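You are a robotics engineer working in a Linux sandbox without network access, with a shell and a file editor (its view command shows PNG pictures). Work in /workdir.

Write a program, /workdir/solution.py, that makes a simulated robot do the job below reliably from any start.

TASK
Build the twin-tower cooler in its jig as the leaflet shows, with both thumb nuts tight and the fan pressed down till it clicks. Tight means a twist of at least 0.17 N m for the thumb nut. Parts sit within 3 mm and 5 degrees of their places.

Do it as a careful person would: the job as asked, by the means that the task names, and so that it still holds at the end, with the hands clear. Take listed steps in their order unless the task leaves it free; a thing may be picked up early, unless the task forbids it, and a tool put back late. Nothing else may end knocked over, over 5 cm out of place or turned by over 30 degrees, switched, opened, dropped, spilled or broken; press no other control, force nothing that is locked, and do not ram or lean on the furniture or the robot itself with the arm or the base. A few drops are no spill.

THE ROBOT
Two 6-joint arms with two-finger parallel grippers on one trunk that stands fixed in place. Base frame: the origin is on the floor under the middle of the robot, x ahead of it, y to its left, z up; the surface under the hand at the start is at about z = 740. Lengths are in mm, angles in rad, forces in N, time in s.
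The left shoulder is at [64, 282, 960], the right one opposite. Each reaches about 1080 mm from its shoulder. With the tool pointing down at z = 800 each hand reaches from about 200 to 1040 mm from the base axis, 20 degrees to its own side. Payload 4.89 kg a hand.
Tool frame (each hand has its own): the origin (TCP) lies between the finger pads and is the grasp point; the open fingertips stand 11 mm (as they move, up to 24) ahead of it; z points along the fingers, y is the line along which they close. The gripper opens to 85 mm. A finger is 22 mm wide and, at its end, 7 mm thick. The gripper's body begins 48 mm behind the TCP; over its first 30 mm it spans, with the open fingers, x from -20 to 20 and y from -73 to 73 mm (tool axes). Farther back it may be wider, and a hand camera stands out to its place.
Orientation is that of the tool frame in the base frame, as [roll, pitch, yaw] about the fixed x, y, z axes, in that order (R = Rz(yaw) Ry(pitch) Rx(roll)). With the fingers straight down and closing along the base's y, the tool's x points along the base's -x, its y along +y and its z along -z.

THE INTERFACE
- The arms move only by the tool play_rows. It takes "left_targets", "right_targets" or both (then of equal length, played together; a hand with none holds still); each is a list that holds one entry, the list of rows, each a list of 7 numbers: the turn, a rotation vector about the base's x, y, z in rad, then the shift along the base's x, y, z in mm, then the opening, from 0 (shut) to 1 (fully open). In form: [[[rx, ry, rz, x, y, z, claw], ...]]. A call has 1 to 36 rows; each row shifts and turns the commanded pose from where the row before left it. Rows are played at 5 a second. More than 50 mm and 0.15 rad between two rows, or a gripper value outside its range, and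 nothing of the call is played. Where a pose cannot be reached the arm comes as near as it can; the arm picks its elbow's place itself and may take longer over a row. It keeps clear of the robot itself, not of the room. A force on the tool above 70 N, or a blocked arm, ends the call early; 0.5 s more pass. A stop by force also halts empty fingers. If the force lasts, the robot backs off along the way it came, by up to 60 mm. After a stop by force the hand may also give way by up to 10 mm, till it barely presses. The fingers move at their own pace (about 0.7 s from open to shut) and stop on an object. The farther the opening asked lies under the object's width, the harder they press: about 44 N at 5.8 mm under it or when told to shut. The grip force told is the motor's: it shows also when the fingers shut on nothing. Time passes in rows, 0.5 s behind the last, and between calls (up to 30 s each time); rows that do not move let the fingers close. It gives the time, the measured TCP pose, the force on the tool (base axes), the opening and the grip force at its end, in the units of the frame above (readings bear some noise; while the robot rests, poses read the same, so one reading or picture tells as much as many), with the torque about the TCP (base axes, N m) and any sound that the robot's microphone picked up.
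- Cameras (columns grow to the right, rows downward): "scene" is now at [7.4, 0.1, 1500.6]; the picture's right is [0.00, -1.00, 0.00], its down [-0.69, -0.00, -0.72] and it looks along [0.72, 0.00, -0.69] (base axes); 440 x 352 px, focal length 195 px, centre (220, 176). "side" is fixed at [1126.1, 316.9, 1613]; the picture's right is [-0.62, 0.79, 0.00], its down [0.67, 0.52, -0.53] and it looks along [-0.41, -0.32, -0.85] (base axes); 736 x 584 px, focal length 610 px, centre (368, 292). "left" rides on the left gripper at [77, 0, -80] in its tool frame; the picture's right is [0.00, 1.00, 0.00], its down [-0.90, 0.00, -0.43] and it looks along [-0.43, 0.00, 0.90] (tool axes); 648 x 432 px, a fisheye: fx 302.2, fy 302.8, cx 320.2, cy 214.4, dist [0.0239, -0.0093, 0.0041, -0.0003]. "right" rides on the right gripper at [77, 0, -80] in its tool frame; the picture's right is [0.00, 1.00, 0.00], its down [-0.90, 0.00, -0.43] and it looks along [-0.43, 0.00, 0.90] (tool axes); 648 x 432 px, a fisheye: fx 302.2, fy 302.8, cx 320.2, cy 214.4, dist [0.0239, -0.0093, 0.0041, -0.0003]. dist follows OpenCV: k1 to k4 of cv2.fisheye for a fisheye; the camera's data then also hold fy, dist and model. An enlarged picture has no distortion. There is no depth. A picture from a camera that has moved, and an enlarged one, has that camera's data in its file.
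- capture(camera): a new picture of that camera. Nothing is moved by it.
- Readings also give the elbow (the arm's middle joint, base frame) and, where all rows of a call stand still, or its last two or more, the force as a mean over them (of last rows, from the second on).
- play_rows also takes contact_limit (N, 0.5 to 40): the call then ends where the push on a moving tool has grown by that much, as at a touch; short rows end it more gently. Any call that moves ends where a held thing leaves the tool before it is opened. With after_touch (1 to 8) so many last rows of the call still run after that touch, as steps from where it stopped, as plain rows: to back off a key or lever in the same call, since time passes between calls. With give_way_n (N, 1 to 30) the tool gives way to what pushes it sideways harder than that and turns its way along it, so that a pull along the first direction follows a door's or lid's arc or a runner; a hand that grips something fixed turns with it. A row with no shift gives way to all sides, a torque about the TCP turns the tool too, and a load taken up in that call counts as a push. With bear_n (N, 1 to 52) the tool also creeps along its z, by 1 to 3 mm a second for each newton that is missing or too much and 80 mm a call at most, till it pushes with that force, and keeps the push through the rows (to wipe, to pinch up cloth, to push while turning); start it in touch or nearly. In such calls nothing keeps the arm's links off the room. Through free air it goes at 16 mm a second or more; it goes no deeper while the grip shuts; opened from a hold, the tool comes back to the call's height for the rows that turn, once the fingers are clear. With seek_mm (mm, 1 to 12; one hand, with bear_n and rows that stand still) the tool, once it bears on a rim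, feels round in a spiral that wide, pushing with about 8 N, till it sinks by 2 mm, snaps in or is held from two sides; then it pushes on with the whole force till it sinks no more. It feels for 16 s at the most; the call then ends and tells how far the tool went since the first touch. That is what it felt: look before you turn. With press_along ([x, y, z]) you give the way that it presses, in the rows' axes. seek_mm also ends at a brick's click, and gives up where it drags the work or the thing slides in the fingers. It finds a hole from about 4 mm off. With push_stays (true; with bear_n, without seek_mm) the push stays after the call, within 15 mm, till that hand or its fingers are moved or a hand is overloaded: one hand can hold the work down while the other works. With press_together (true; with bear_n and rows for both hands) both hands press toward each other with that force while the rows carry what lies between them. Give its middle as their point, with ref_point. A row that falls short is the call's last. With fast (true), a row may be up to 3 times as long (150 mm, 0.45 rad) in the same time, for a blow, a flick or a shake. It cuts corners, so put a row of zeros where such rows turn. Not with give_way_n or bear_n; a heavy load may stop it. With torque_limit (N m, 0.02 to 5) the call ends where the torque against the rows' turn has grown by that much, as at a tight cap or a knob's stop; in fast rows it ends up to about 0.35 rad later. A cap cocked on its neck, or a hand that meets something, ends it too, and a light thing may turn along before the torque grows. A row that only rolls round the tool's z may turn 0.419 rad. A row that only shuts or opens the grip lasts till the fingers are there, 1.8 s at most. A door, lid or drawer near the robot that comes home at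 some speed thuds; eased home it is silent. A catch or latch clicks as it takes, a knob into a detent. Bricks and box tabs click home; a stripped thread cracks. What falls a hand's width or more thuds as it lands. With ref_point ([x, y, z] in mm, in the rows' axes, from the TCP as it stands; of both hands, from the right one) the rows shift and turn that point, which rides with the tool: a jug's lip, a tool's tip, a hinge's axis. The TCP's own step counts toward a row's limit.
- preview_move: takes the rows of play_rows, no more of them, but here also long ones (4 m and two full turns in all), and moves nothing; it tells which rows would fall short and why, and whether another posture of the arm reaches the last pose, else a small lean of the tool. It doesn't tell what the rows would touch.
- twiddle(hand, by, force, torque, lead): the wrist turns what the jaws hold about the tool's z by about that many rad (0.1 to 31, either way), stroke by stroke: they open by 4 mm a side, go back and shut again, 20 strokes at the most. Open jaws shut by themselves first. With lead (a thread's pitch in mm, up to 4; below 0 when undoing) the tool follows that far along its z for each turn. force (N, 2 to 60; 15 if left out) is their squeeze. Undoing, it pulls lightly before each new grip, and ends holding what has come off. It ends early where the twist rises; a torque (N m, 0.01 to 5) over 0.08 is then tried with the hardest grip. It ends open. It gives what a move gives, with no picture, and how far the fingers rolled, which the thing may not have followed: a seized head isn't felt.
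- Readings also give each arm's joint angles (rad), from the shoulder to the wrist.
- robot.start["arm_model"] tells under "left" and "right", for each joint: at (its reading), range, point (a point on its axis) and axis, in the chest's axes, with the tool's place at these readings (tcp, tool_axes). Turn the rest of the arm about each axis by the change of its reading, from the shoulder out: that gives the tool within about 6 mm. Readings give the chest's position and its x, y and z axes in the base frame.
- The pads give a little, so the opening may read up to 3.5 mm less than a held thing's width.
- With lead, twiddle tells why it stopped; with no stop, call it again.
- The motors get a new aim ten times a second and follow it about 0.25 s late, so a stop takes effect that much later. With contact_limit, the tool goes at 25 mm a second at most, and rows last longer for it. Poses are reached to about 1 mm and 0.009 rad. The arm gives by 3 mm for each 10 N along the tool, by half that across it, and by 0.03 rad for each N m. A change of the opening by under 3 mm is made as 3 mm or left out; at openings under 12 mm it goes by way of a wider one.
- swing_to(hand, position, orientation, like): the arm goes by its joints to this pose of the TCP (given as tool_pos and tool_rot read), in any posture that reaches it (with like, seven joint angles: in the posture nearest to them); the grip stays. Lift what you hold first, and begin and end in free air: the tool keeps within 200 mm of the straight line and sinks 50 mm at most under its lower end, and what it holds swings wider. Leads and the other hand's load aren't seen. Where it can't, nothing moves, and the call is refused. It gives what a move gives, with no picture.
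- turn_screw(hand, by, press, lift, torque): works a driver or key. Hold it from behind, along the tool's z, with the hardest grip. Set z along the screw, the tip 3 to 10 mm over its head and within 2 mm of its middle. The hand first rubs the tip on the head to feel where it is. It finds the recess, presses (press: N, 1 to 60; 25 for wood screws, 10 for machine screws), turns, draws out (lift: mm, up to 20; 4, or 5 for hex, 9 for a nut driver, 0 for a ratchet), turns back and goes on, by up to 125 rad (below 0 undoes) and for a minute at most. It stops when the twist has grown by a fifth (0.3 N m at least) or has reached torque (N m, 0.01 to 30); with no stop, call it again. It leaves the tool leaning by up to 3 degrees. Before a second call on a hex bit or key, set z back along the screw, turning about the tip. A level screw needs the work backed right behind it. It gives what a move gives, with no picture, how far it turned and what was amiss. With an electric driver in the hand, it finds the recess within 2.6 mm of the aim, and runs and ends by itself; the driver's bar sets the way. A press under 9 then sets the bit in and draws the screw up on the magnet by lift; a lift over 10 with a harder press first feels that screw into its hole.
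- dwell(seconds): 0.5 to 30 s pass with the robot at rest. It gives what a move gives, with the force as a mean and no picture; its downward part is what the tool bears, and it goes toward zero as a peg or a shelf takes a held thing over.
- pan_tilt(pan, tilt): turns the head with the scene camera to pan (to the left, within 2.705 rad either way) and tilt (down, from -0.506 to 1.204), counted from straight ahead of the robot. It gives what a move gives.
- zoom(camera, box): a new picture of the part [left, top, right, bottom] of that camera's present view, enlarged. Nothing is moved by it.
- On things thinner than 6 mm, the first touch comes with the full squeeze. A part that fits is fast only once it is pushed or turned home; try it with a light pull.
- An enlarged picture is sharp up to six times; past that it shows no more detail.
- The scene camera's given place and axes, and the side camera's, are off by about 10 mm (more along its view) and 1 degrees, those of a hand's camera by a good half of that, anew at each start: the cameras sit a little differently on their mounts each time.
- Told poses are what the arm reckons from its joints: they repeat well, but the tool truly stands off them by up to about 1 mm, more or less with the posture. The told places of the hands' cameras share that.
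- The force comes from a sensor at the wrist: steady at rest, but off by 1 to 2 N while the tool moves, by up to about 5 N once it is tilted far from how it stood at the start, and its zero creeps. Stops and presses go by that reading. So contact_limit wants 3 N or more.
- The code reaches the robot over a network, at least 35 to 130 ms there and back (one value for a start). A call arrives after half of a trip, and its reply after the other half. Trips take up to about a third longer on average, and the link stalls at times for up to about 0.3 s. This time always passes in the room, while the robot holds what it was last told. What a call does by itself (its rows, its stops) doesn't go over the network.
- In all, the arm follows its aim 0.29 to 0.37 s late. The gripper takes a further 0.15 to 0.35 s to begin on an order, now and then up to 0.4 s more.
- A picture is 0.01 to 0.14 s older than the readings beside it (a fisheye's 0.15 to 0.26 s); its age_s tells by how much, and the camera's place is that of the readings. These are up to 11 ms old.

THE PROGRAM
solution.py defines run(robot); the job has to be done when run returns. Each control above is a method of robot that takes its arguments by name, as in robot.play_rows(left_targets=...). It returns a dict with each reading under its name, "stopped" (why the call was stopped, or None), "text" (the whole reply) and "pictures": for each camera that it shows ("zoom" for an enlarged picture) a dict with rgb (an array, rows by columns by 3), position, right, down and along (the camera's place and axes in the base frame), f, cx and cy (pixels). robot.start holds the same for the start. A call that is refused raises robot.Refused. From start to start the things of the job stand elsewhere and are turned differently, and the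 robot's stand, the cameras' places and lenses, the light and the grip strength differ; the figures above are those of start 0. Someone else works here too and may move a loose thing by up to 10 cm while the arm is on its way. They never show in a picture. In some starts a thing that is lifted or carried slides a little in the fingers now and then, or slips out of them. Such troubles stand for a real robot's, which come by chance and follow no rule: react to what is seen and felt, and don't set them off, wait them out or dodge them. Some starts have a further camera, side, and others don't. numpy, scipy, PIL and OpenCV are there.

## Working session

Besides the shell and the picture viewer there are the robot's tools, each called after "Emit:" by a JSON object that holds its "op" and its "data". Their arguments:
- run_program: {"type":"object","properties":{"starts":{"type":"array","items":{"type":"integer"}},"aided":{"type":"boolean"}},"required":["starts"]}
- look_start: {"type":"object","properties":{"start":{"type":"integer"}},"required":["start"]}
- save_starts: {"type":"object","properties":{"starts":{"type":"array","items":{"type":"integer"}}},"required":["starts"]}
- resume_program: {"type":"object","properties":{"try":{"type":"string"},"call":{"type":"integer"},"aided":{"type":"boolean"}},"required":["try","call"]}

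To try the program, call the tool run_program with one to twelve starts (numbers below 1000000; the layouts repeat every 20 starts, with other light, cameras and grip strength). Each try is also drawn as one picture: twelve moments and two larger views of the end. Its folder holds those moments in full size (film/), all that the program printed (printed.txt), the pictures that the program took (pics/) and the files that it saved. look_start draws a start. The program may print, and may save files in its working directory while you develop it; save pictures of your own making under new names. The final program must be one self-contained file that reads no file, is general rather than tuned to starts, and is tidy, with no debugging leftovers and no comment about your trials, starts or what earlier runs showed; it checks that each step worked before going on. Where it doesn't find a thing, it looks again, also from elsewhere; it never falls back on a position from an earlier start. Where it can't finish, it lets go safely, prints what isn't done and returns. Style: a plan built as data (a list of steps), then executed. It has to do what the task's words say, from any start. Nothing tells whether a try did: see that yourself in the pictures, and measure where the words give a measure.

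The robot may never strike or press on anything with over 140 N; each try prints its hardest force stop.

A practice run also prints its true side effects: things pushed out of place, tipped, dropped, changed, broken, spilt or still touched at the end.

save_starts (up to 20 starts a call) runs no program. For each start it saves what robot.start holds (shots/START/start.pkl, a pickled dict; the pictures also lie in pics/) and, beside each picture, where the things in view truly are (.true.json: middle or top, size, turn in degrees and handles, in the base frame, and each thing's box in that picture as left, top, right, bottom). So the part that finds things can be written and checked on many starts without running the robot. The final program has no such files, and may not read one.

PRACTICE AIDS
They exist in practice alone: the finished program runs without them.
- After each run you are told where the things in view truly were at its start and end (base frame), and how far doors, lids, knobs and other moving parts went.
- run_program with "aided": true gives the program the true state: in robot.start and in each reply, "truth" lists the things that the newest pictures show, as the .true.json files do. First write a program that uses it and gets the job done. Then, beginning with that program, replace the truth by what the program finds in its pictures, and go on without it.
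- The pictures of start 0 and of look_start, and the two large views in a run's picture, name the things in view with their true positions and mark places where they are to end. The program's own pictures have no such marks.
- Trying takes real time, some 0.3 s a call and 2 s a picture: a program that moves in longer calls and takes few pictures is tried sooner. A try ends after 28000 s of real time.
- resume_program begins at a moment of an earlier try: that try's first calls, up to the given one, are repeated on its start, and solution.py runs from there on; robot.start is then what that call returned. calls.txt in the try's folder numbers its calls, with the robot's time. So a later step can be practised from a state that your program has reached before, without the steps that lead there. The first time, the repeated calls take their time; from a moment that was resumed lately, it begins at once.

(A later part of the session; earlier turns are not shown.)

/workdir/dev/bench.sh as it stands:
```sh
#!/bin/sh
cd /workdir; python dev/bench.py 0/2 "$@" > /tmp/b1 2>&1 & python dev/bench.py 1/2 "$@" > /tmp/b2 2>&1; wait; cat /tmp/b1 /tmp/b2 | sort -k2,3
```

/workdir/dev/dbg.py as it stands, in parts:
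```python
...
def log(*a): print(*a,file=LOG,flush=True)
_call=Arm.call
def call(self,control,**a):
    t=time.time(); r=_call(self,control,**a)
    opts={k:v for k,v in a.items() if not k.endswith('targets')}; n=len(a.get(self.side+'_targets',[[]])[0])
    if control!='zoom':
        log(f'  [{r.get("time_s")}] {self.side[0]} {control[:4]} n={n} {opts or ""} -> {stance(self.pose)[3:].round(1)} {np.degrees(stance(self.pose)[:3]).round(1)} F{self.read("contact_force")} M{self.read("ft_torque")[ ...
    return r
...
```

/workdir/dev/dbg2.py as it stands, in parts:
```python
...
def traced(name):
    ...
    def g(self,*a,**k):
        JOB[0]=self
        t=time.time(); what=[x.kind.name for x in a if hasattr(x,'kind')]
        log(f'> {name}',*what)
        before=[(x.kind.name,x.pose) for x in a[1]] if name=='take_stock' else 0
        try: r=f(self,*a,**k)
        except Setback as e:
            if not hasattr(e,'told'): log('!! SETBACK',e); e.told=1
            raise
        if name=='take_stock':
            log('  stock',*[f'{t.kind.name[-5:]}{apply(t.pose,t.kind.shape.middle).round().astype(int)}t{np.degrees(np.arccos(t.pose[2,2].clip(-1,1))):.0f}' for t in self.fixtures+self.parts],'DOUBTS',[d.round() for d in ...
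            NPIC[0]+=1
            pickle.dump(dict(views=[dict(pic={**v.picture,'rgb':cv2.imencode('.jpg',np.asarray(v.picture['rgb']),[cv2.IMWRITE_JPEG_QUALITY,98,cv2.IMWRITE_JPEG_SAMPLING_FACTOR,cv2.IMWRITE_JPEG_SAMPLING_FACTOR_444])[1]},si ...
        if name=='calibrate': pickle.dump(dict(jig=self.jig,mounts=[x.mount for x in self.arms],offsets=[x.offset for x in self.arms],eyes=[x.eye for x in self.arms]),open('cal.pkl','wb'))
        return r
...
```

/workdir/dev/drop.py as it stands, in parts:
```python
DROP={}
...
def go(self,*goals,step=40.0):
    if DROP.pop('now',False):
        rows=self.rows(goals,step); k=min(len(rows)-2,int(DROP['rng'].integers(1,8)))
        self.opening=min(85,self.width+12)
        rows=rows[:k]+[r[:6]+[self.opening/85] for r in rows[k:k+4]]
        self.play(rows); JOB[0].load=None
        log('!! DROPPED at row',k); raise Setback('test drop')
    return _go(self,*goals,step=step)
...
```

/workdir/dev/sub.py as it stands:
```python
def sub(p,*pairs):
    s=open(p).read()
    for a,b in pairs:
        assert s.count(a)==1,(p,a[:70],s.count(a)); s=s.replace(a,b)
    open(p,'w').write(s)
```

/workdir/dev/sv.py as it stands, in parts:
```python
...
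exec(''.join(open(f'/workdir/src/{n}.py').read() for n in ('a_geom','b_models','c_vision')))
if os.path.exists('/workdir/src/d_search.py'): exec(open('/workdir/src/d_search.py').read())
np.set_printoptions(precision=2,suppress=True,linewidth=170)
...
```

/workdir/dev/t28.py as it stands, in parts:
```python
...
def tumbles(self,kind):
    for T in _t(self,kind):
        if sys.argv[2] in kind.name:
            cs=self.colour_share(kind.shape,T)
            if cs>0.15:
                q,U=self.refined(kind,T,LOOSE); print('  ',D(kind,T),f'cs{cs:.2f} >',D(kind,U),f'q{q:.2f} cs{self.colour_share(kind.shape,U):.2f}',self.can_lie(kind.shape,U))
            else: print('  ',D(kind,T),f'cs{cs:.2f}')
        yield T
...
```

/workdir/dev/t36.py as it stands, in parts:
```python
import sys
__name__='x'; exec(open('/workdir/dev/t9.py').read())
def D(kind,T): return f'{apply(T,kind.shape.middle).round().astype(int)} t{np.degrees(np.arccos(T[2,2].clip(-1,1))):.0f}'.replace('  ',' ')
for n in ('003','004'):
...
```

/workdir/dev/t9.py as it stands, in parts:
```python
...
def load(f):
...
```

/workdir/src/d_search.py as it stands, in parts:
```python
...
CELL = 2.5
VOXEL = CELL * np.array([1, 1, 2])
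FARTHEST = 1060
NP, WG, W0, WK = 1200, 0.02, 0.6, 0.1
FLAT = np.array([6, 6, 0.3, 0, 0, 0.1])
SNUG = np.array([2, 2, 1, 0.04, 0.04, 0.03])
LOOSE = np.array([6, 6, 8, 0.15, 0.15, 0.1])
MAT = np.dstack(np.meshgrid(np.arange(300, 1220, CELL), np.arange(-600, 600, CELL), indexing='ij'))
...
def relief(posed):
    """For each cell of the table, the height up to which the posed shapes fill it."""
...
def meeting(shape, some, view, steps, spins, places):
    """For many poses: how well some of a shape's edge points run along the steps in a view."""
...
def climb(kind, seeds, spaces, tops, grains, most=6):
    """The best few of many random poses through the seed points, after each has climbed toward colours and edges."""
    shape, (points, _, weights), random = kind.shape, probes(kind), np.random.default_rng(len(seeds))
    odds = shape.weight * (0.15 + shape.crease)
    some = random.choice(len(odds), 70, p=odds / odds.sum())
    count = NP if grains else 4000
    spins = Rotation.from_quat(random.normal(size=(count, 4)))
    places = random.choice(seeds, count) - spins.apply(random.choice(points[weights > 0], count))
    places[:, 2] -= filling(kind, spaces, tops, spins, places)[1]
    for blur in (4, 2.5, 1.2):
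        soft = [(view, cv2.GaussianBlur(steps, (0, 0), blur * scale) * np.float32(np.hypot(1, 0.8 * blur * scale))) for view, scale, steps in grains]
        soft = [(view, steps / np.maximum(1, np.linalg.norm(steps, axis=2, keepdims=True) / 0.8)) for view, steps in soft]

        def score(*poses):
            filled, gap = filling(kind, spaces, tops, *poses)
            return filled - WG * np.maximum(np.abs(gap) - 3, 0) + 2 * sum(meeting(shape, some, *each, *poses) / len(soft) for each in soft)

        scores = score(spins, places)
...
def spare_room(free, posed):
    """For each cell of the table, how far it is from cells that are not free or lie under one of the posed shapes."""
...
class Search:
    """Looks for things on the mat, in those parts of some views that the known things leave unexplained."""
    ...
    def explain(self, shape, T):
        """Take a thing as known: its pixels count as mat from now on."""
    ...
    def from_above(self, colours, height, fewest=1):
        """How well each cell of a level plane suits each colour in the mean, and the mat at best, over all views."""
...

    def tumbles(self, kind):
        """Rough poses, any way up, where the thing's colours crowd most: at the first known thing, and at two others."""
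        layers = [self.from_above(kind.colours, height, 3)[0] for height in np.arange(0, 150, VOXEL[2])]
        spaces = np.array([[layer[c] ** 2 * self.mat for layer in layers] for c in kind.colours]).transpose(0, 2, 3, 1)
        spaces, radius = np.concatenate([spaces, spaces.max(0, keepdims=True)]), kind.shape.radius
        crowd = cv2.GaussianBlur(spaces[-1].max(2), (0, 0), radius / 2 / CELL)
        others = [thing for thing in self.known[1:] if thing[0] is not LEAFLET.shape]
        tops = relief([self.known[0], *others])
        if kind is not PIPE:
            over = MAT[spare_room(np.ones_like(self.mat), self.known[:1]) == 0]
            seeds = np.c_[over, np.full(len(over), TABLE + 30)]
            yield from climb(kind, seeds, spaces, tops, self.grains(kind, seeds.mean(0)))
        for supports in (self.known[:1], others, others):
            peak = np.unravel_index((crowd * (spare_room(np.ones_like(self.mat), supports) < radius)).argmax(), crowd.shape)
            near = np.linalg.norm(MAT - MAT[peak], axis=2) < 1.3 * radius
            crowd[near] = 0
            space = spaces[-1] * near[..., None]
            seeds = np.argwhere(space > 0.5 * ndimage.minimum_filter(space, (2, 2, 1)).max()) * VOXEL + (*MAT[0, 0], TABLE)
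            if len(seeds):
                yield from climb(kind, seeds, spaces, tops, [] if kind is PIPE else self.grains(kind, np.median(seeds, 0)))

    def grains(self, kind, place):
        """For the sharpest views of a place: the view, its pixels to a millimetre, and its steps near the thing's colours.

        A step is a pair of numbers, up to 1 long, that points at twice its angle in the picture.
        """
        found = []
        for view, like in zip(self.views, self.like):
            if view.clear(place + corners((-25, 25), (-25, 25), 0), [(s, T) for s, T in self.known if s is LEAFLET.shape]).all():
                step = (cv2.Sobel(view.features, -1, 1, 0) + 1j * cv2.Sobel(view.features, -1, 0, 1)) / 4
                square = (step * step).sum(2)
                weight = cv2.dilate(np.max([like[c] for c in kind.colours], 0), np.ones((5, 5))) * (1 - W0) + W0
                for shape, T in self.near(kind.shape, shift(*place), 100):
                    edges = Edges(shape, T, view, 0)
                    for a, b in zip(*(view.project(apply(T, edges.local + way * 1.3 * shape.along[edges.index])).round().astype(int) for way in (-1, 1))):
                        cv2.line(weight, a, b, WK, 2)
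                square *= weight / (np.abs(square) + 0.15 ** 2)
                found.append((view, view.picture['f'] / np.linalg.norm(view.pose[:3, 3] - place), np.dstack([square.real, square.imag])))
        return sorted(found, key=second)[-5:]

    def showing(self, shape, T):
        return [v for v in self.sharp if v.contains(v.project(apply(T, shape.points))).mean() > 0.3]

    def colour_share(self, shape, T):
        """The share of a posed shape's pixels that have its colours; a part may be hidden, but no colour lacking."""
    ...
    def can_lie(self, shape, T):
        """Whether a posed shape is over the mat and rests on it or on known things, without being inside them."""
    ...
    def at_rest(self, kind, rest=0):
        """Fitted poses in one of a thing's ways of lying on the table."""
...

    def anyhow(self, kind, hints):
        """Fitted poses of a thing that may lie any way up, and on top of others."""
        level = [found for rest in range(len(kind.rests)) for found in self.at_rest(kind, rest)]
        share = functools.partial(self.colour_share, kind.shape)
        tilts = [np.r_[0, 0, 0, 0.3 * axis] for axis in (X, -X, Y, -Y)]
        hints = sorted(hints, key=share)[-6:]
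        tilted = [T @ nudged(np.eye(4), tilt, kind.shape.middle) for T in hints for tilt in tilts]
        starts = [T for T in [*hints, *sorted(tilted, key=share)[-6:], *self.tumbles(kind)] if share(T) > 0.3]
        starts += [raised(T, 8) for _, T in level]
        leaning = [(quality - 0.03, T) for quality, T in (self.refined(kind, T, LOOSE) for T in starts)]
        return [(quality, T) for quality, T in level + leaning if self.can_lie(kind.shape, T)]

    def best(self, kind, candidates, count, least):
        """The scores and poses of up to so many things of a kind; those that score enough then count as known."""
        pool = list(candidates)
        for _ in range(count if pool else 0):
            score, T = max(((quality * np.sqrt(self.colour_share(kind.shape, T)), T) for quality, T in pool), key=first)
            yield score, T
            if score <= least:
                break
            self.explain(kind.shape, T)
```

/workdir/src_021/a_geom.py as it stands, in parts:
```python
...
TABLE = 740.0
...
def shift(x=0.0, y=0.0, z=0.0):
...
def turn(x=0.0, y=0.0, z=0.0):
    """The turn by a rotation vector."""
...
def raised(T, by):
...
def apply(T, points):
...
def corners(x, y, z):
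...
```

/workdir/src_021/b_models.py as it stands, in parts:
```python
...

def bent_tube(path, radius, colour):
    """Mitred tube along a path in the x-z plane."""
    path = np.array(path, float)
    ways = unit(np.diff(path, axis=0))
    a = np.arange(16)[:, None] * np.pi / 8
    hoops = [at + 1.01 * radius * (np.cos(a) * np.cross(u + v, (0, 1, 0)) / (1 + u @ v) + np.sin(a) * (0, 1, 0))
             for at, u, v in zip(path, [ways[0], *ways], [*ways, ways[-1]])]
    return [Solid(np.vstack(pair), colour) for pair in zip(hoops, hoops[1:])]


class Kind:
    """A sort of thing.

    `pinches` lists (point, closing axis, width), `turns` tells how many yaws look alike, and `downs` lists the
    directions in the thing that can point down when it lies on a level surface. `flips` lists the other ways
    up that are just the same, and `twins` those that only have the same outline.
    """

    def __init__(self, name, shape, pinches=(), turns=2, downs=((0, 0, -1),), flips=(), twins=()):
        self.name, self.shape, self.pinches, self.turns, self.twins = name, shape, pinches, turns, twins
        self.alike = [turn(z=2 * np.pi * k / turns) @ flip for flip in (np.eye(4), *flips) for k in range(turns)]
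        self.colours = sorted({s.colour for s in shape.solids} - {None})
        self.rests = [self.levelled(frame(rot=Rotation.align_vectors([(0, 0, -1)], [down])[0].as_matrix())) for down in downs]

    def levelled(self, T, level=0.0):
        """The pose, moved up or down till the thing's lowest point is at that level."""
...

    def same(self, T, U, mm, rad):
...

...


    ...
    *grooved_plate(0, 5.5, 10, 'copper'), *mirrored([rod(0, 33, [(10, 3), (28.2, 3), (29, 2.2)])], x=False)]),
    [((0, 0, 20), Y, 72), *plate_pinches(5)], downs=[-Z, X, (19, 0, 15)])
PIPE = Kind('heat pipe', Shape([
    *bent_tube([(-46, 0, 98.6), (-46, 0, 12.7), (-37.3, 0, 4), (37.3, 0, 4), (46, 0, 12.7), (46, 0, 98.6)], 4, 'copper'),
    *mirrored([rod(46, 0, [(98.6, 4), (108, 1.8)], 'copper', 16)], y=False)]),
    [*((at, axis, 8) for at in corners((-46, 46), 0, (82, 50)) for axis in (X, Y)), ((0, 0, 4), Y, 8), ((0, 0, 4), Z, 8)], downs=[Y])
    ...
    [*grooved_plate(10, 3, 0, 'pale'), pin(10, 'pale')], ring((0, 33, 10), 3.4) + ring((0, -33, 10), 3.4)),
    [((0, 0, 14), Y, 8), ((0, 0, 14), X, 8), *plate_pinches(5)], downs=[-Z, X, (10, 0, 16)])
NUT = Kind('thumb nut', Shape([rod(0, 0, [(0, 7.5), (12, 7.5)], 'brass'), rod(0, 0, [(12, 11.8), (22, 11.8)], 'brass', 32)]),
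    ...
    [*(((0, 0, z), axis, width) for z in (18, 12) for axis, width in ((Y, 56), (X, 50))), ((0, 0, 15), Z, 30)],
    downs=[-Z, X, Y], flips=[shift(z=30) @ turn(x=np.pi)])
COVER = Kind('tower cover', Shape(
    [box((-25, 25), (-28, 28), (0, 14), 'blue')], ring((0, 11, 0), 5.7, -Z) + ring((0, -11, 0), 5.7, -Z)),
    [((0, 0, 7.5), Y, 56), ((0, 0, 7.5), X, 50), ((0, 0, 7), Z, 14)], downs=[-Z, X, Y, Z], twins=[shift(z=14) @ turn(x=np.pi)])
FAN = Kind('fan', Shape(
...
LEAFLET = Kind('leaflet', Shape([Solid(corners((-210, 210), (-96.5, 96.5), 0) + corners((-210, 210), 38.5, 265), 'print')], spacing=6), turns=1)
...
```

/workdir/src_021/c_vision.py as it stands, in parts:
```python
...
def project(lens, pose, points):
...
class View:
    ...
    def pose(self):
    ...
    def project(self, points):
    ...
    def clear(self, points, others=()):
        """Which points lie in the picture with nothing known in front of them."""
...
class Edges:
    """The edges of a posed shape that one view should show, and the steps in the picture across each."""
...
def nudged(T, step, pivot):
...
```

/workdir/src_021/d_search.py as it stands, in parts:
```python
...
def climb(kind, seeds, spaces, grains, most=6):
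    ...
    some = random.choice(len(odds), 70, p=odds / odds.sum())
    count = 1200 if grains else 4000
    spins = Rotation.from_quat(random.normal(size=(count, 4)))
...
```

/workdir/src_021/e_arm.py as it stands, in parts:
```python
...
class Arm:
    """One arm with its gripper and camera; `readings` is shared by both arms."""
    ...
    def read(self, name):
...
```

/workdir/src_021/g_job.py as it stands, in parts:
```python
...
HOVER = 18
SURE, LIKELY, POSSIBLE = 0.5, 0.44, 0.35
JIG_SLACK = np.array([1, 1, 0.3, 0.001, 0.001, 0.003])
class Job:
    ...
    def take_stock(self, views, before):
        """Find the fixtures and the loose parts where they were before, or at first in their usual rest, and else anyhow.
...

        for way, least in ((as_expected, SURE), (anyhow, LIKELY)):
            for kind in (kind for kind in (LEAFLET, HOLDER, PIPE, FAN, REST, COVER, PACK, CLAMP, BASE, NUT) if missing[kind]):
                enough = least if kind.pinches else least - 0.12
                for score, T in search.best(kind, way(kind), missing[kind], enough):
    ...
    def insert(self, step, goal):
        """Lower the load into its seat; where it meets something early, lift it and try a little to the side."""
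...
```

```bash
cd /workdir && cat > /tmp/e1.py <<'EOF'
import sys; sys.path.insert(0,'/workdir/dev')
from sub import sub
s=open('/workdir/src/d_search.py').read()
a=s.index('    def tumbles('); b=s.index('    def showing(')
s=s[:a]+'''    def tumbles(self, kind):
        """Rough poses, any way up: all over the first known thing, and where the colours crowd most there and at two others."""
        layers = [self.from_above(kind.colours, height, 3)[0] for height in np.arange(0, 150, VOXEL[2])]
        spaces = np.array([[layer[c] ** 2 * self.mat for layer in layers] for c in kind.colours]).transpose(0, 2, 3, 1)
        spaces, radius = np.concatenate([spaces, spaces.max(0, keepdims=True)]), kind.shape.radius
        crowd = cv2.GaussianBlur(spaces[-1].max(2), (0, 0), radius / 2 / CELL)
        things = [thing for thing in self.known if thing[0] is not LEAFLET.shape]
        main, others = (spare_room(np.ones_like(self.mat), posed) for posed in (things[:1], things[1:]))
        regions = [np.pad(main[..., None] == 0, ((0, 0), (0, 0), (6, 0)))]
        for away in (main, others, others):
            peak = np.unravel_index((crowd * (away < radius)).argmax(), crowd.shape)
            near = np.linalg.norm(MAT - MAT[peak], axis=2) < 1.3 * radius
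            crowd[near] = 0
            space = spaces[-1] * near[..., None]
            regions.append(space > 0.5 * ndimage.minimum_filter(space, (2, 2, 1)).max())
        tops = relief(things)
        for seeds in (np.argwhere(region) * VOXEL + (*MAT[0, 0], TABLE) for region in regions if region.any()):
            yield from climb(kind, seeds, spaces, tops, [] if kind is PIPE else self.grains(kind, np.median(seeds, 0)))

    def grains(self, kind, place):
        """For the sharpest views of a place: the view, its pixels to a millimetre, and its steps that no known edge explains.

        A step is a pair of numbers, up to 1 long, that points at twice its angle in the picture.
        """
        found, leaflets = [], [thing for thing in self.known if thing[0] is LEAFLET.shape]
        usable = [(view.picture['f'] / np.linalg.norm(view.pose[:3, 3] - place), view, like) for view, like in zip(self.views, self.like)
                  if view.clear(place + corners((-25, 25), (-25, 25), 0), leaflets).all()]
        for scale, view, like in sorted(usable, key=first)[-5:]:
            weight = 0.6 + 0.4 * cv2.dilate(np.max([like[c] for c in kind.colours], 0), np.ones((5, 5)))
            for shape, T in self.near(kind.shape, shift(*place), 100):
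                edges = Edges(shape, T, view, 0)
                dashes = edges.local[:, None] + shape.along[edges.index, None] * [[-1.3], [1.3]]
                cv2.polylines(weight, view.project(apply(T, dashes)).round().astype(np.int32), False, 0.1, 2)
            step = (cv2.Sobel(view.features, -1, 1, 0) + 1j * cv2.Sobel(view.features, -1, 0, 1)) / 4
            square = (step * step).sum(2)
            square *= weight / (np.abs(square) + 0.15 ** 2)
            found.append((view, scale, np.dstack([square.real, square.imag])))
        return found

'''+s[b:]
open('/workdir/src/d_search.py','w').write(s)
sub('/workdir/src/d_search.py',
('NP, WG, W0, WK = 1200, 0.02, 0.6, 0.1\n',''),('count = NP if','count = 1200 if'),
('''            return filled - WG * np.maximum(np.abs(gap) - 3, 0) + 2 * sum(meeting(shape, some, *each, *poses) / len(soft) for each in soft)
''','''            met = sum(meeting(shape, some, *each, *poses) / len(soft) for each in soft)
            return filled + 2 * met - 0.02 * np.maximum(np.abs(gap) - 3, 0)
'''),
('''        starts += [raised(T, 8) for _, T in level]
''','''        starts += [T @ twin for T in starts for twin in kind.twins] + [raised(T, 8) for _, T in level]
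'''))
sub('/workdir/src/b_models.py',
('downs=[-Z, X, (19, 0, 15)])','downs=[-Z, X, (19, 0, 15)], twins=[upside_down(10)])'),
('downs=[-Z, X, (10, 0, 16)])','downs=[-Z, X, (10, 0, 16)], twins=[upside_down(10)])'),
('flips=[shift(z=30) @ turn(x=np.pi)]','flips=[upside_down(30)]'),
('twins=[shift(z=14) @ turn(x=np.pi)]','twins=[upside_down(14)]'),
('''def bent_tube(''','''def upside_down(thickness):
    return shift(z=thickness) @ turn(x=np.pi)


def bent_tube('''),
('those that only have the same outline','those that only have much the same outline'))
EOF
python /tmp/e1.py; dev/bench.sh
```

```text
Still running in the background as job /tmp/bash_jobs.1000/31ba0963d893 (pid 2044).
```

```bash
cat /tmp/bash_jobs.1000/31ba0963d893/stdout /tmp/bash_jobs.1000/31ba0963d893/stderr
```

```text
ok   018/140 009 pipe 19 v 0.60(q0.64 t32 d1) 0.43(q0.49 t147 d8) 34s
ok   019/200 005 base 8 v 0.75(q0.78 t156 d1) 0.54(q0.57 t156 d22) 37s
ok   019/200 006 base 11 v 0.75(q0.76 t156 d1) 0.54(q0.55 t156 d21) 76s
ok   019/204 037 block 25 v 0.65(q0.69 t0 d1) 0.33(q0.40 t0 d22) 87s
ok   019/204 040 base 22 v 0.63(q0.68 t128 d1) 0.38(q0.48 t128 d23) 84s
ok   019/205 009 pipe 8 v 0.65(q0.69 t123 d1) 0.41(q0.53 t55 d11) 38s
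ok   019/205 011 pipe 22 v 0.61(q0.66 t123 d0) 0.43(q0.49 t114 d6) 53s
ok   019/208 006 pipe 8 v 0.55(q0.59 t43 d1) 0.48(q0.53 t30 d6) 31s
ok   019/212 006 base 8 v 0.67(q0.78 t128 d1) 0.43(q0.51 t109 d580) 22s
ok   019/216 011 pipe 8 v 0.65(q0.68 t19 d1) 0.32(q0.40 t90 d37) 32s
ok   019/218 016 pipe 8 v 0.65(q0.74 t65 d1) 0.30(q0.40 t90 d425) 29s
ok   020/206 009 pipe 8 v 0.65(q0.68 t55 d1) 0.51(q0.56 t49 d8) 40s
ok   020/209 046 pack 8 v 0.53(q0.64 t31 d1) 0.31(q0.43 t6 d555) 29s
ok   020/209 047 pack 22 v 0.51(q0.62 t148 d2) 0.27(q0.34 t110 d15) 45s
ok   020/209 058 pack 8 v 0.52(q0.64 t30 d0) 0.33(q0.41 t28 d6) 34s
ok   020/209 059 pack 22 v 0.45(q0.62 t149 d1) 0.29(q0.41 t71 d16) 51s
ok   020/214 016 pipe 8 v 0.60(q0.61 t83 d1) 0.47(q0.49 t84 d7) 41s
ok   020/215 010 pipe 8 v 0.49(q0.62 t24 d1) 0.38(q0.50 t157 d5) 35s
ok   020/215 016 pipe 8 v 0.63(q0.68 t90 d0) 0.42(q0.49 t91 d15) 35s
ok   021/306 003 base 8 v 0.51(q0.67 t53 d1) 0.48(q0.62 t127 d19) 27s
ok   021/306 004 base 19 v 0.53(q0.69 t53 d1) 0.50(q0.64 t126 d19) 49s
ok   021/306 006 base 19 v 0.54(q0.68 t53 d2) 0.50(q0.64 t126 d19) 44s
ok   021/306 008 base 22 v 0.52(q0.67 t53 d2) 0.49(q0.63 t126 d19) 47s
FAIL 019/207 011 pipe 11 v 0.53(q0.58 t17 d3) 0.64(q0.70 t23 d8) 33s
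FAIL 020/211 015 pipe 8 v - 0.26(q0.29 t90 d598) 29s
FAIL 020/211 016 pipe 22 v - 0.32(q0.38 t92 d522) 42s
```

```bash
cd /workdir && cat > dev/t37.py <<'EOF'
import sys
__name__='x'; exec(open('/workdir/dev/t9.py').read())
def D(kind,T): return f'{apply(T,kind.shape.middle).round().astype(int)} t{np.degrees(np.arccos(T[2,2].clip(-1,1))):.0f}'.replace('  ',' ')
_r=Search.refined
def refined(self,kind,T,free):
    q,U=_r(self,kind,T,free)
    if free is LOOSE and sys.argv[2] in kind.name and np.linalg.norm(T[:2,3]-J.jig[:2,3])<150: print(D(kind,T),f'cs{self.colour_share(kind.shape,T):.2f} >',D(kind,U),f'q{q:.2f} cs{self.colour_share(kind.shape,U):.2f}',self.can_lie(kind.shape,U))
    return q,U
Search.refined=refined
J,V=load(sys.argv[1]); J.take_stock(V,list(J.parts))
EOF
python dev/t37.py runs/020_start211/stock016.pkl pipe > /tmp/o1 & python dev/t37.py runs/020_start211/stock015.pkl pipe > /tmp/o2; wait; cat /tmp/o1; echo; cat /tmp/o2
```

```text
[669 50 809] t0 cs0.31 > [676 53 779] t12 q0.44 cs0.06 False
[669 50 833] t0 cs0.34 > [674 53 792] t15 q0.41 cs0.10 False
[669 50 821] t0 cs0.35 > [676 52 784] t15 q0.44 cs0.05 False
[669 50 833] t17 cs0.30 > [673 55 810] t10 q0.39 cs0.10 False
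[669 50 821] t17 cs0.35 > [669 48 808] t26 q0.55 cs0.47 False
[669 50 809] t17 cs0.37 > [669 53 799] t26 q0.51 cs0.41 False
```

```bash
cd /workdir && cat > /tmp/e1.py <<'EOF'
import sys; sys.path.insert(0,'/workdir/dev')
from sub import sub
s=open('/workdir/src/d_search.py').read()
a=s.index('    def anyhow(')
s=s[:a]+'''    def anyhow(self, kind, hints):
        """Fitted poses of a thing that may lie any way up, and on top of others; the best are tried a little shifted too."""
        share, merit = functools.partial(self.colour_share, kind.shape), functools.partial(self.merit, kind)
        level = [found for rest in range(len(kind.rests)) for found in self.at_rest(kind, rest)]
        hints = sorted(hints, key=share)[-6:]
        tilted = [T @ nudged(np.eye(4), np.r_[0, 0, 0, 0.3 * axis], kind.shape.middle) for T in hints for axis in (X, -X, Y, -Y)]
        starts = [T for T in [*hints, *sorted(tilted, key=share)[-6:], *self.tumbles(kind)] if share(T) > 0.22]
        starts += [T @ twin for T in starts for twin in kind.twins] + [raised(T, 8) for _, T in level]
        leaning = [self.refined(kind, T, LOOSE) for T in starts]
        for _, T in sorted(leaning, key=merit)[-2:]:
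            leaning += [self.refined(kind, T @ shift(*by * axis), LOOSE) for axis in (X, Y, Z) for by in (-11, 11)]
        return [(quality, T) for quality, T in level + [(q - 0.03, T) for q, T in leaning] if self.can_lie(kind.shape, T)]

    def merit(self, kind, fitted):
        """How well a fitted pose is borne out by edges and colours together."""
        quality, T = fitted
        return quality * np.sqrt(self.colour_share(kind.shape, T))

    def best(self, kind, candidates, count, least):
        """The scores and poses of up to so many things of a kind; those that score enough then count as known."""
        pool = list(candidates)
        for _ in range(count if pool else 0):
            score, T = max(((self.merit(kind, fitted), fitted[1]) for fitted in pool), key=first)
            yield score, T
            if score <= least:
                break
            self.explain(kind.shape, T)
'''
open('/workdir/src/d_search.py','w').write(s)
EOF
python /tmp/e1.py; sed -i 's/654 363 802/654 363 810/' dev/cases.txt; dev/bench.sh 211,207,208,215,306\ 003,209\ 059
```

```text
ok   019/207 011 pipe 11 v 0.65(q0.71 t23 d3) 0.53(q0.58 t17 d8) 36s
ok   019/208 006 pipe 8 v 0.58(q0.61 t41 d0) 0.48(q0.53 t30 d6) 45s
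ok   020/209 059 pack 22 v 0.45(q0.62 t149 d1) 0.29(q0.41 t71 d16) 67s
ok   020/211 016 pipe 22 v 0.45(q0.62 t27 d0) 0.40(q0.55 t26 d6) 58s
ok   020/215 010 pipe 8 v 0.49(q0.62 t24 d1) 0.39(q0.51 t23 d6) 41s
ok   020/215 016 pipe 8 v 0.63(q0.68 t90 d0) 0.42(q0.49 t91 d15) 42s
ok   021/306 003 base 8 v 0.51(q0.67 t53 d1) 0.48(q0.62 t127 d19) 34s
FAIL 020/211 015 pipe 8 v - 0.26(q0.29 t90 d598) 35s
```

```bash
cd /workdir && cat > /tmp/e1.py <<'EOF'
import sys; sys.path.insert(0,'/workdir/dev')
from sub import sub
sub('/workdir/src/g_job.py',
('SURE, LIKELY, POSSIBLE = 0.5, 0.44, 0.35','SURE, LIKELY, POSSIBLE = 0.5, 0.4, 0.33'),
('''        for way, least in ((as_expected, SURE), (anyhow, LIKELY)):
''','''        for way, for_parts, for_fixtures in ((as_expected, SURE, LIKELY), (anyhow, LIKELY, POSSIBLE)):
'''),
('enough = least if kind.pinches else least - 0.12','enough = for_parts if kind.pinches else for_fixtures'))
sub('/workdir/dev/dbg2.py',
('''    if control!='zoom':
''','''    for th in (r.get('truth') or []) if control=='zoom' else []:
        try: TRUTH.add(f"{th['name'][-5:]}{[round(v) for v in th['middle']]}".replace(',',''))
        except Exception: pass
    if control!='zoom':
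'''),
('_call=Arm.call\n','_call=Arm.call; TRUTH=set()\n'),
('''        log(f'> {name}',*what)
''','''        log(f'> {name}',*what)
        if name=='survey': TRUTH.clear()
'''),
('''        if name=='calibrate':''','''        if name=='survey' and TRUTH: log('  truth',*sorted(TRUTH))
        if name=='calibrate':'''))
sub('/workdir/dev/drop.py',
("k=min(len(rows)-2,int(DROP['rng'].integers(1,8)))","k=max(1,len(rows)-int(DROP['rng'].integers(*DROPBACK)))"))
EOF
python /tmp/e1.py; echo "DROPSEED=1; DROPBACK=(3,7); DROPP={'*':0.25,'heat pipe':0.3,'fin pack':0.15,'grooved base':0.5,'clamp block':0.5,'fan':0.5}" > dev/dropcfg.py; python - <<'EOF'
import json,glob
print(json.load(open(glob.glob('/workdir/shots/0/pics/*scene*.true.json')[0])) if glob.glob('/workdir/shots/0/pics/*scene*.true.json') else glob.glob('/workdir/shots/0/*'))
EOF
./mk.sh dev/dbg.py dev/dbg2.py dev/dropcfg.py dev/drop.py
```

```text
{'time_s': 0.0, 'things': [{'name': 'grooved base', 'centre': [645.0, -44.0, 754.0], 'size': [36.0, 88.0, 29.0], 'yaw': -91.0, 'tilt': 0, 'foot_top_z': [740.0, 769.0], 'box': [227, 189, 234, 205]}, {'name': 'clamp block', 'centre': [654.0, 48.0, 750.0], 'size': [36.0, 88.0, 20.0], 'yaw': 82.0, 'tilt': 0, 'foot_top_z': [740.0, 760.0], 'box': [207, 189, 217, 204]}, {'name': 'u-shaped heat pipe', 'centre': [858.0, 272.0, 801.0], 'size': [102.0, 8.0, 109.0], 'yaw': -90.0, 'tilt': 0, 'foot_top_z': [747.0, 856.0], 'box': [162, 156, 182, 171]}, {'name': 'u-shaped heat pipe', 'centre': [924.0, 272.0, 801.0], 'size': [102.0, 8.0, 109.0], 'yaw': -90.0, 'tilt': 0, 'foot_top_z': [747.0, 856.0], 'box': [164, 149, 184, 164]}, {'name': 'fin pack', 'centre': [652.0, -182.0, 755.0], 'size': [50.0, 56.0, 30.0], 'yaw': -87.0, 'tilt': 0, 'foot_top_z': [740.0, 770.0], 'box': [252, 188, 264, 201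]}, {'name': 'fin pack', 'centre': [965.0, -12.0, 755.0], 'size': [50.0, 56.0, 30.0], 'yaw': -100.0, 'tilt': 0, 'foot_top_z': [740.0, 770.0], 'box': [218, 152, 227, 162]}, {'name': 'fin pack', 'centre': [866.0, -122.0, 755.0], 'size': [50.0, 56.0, 30.0], 'yaw': 8.0, 'tilt': 0, 'foot_top_z': [740.0, 770.0], 'box': [236, 162, 248, 172]}, {'name': 'fin pack', 'centre': [987.0, -231.0, 755.0], 'size': [50.0, 56.0, 30.0], 'yaw': -96.0, 'tilt': 0, 'foot_top_z': [740.0, 770.0], 'box': [253, 149, 262, 159]}, {'name': 'tower cover', 'centre': [857.0, -346.0, 747.0], 'size': [50.0, 56.0, 14.0], 'yaw': 26.0, 'tilt': 0, 'foot_top_z': [740.0, 754.0], 'box': [274, 163, 287, 173]}, {'name': 'tower cover', 'centre': [776.0, -223.0, 747.0], 'size': [50.0, 56.0, 14.0], 'yaw': 98.0, 'tilt': 0, 'foot_top_z': [740.0, 754.0], 'box': [256, 174, 268, 183]}, {'name': 'thumb nut', 'centre': [642.0, -363.0, 751.0], 'size': [24.0, 24.0, 22.0], 'yaw': 132.0, 'tilt': 0, 'foot_top_z': [740.0, 762.0]}, {'name': 'thumb nut', 'centre': [640.0, -260.0, 751.0], 'size': [24.0, 24.0, 22.0], 'yaw': 11.0, 'tilt': 0, 'foot_top_z': [740.0, 762.0]}, {'name': 'tower fan', 'centre': [754.0, 160.0, 775.0], 'size': [38.0, 60.0, 106.0], 'yaw': -24.0, 'tilt': 90, 'foot_top_z': [756.0, 794.0], 'box': [182, 172, 201, 187]}, {'name': 'fan rest', 'centre': [716.0, 168.0, 753.0], 'size': [72.0, 72.0, 26.0], 'yaw': -59.0, 'tilt': 0, 'foot_top_z': [740.0, 766.0], 'box': [181, 184, 199, 196]}, {'name': 'pipe holder', 'centre': [902.0, 272.0, 760.0], 'size': [128.0, 116.0, 40.0], 'yaw': -90.0, 'tilt': 0, 'foot_top_z': [740.0, 780.0], 'box': [163, 156, 187, 174]}]}Traceback (most recent call last):
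  File "/tmp/e1.py", line 9, in <module>
    sub('/workdir/dev/dbg2.py',
    ~~~^^^^^^^^^^^^^^^^^^^^^^^^
    ('''    if control!='zoom':
    ^^^^^^^^^^^^^^^^^^^^^^^^^^^
    ...<10 lines>...
    ('''        if name=='calibrate':''','''        if name=='survey' and TRUTH: log('  truth',*sorted(TRUTH))
    ^^^^^^^^^^^^^^^^^^^^^^^^^^^^^^^^^^^^^^^^^^^^^^^^^^^^^^^^^^^^^^^^^^^^^^^^^^^^^^^^^^^^^^^^^^^^^^^^^^^^^^^^^^
            if name=='calibrate':'''))
            ^^^^^^^^^^^^^^^^^^^^^^^^^^
  File "/workdir/dev/sub.py", line 4, in sub
    assert s.count(a)==1,(p,a[:70],s.count(a)); s=s.replace(a,b)
           ^^^^^^^^^^^^^
AssertionError: ('/workdir/dev/dbg2.py', "    if control!='zoom':\n", 0)
```

```bash
cd /workdir && cat > /tmp/e1.py <<'EOF'
import sys; sys.path.insert(0,'/workdir/dev')
from sub import sub
sub('/workdir/dev/dbg.py',
('''    if control!='zoom':
''','''    tr=r.get('truth') or []
    for th in (tr.get('things',[]) if isinstance(tr,dict) else tr) if control=='zoom' else []:
        try: TRUTH.add(f"{th['name'][-5:]}{[round(v) for v in th['centre']]}t{th['tilt']}".replace(',',''))
        except Exception: pass
    if control!='zoom':
'''),
('_call=Arm.call\n','_call=Arm.call; TRUTH=set()\n'))
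sub('/workdir/dev/dbg2.py',
('''        log(f'> {name}',*what)
''','''        log(f'> {name}',*what)
        if name=='survey': TRUTH.clear()
'''),
('''        if name=='calibrate':''','''        if name=='survey' and TRUTH: log('  truth',*sorted(TRUTH))
        if name=='calibrate':'''))
sub('/workdir/dev/drop.py',
("k=min(len(rows)-2,int(DROP['rng'].integers(1,8)))","k=max(1,len(rows)-int(DROP['rng'].integers(*DROPBACK)))"))
EOF
python /tmp/e1.py; grep -n "LIKELY" src/g_job.py; ./mk.sh dev/dbg.py dev/dbg2.py dev/dropcfg.py dev/drop.py
```

```text
23:SURE, LIKELY, POSSIBLE = 0.5, 0.4, 0.33
103:        for way, for_parts, for_fixtures in ((as_expected, SURE, LIKELY), (anyhow, LIKELY, POSSIBLE)):
```

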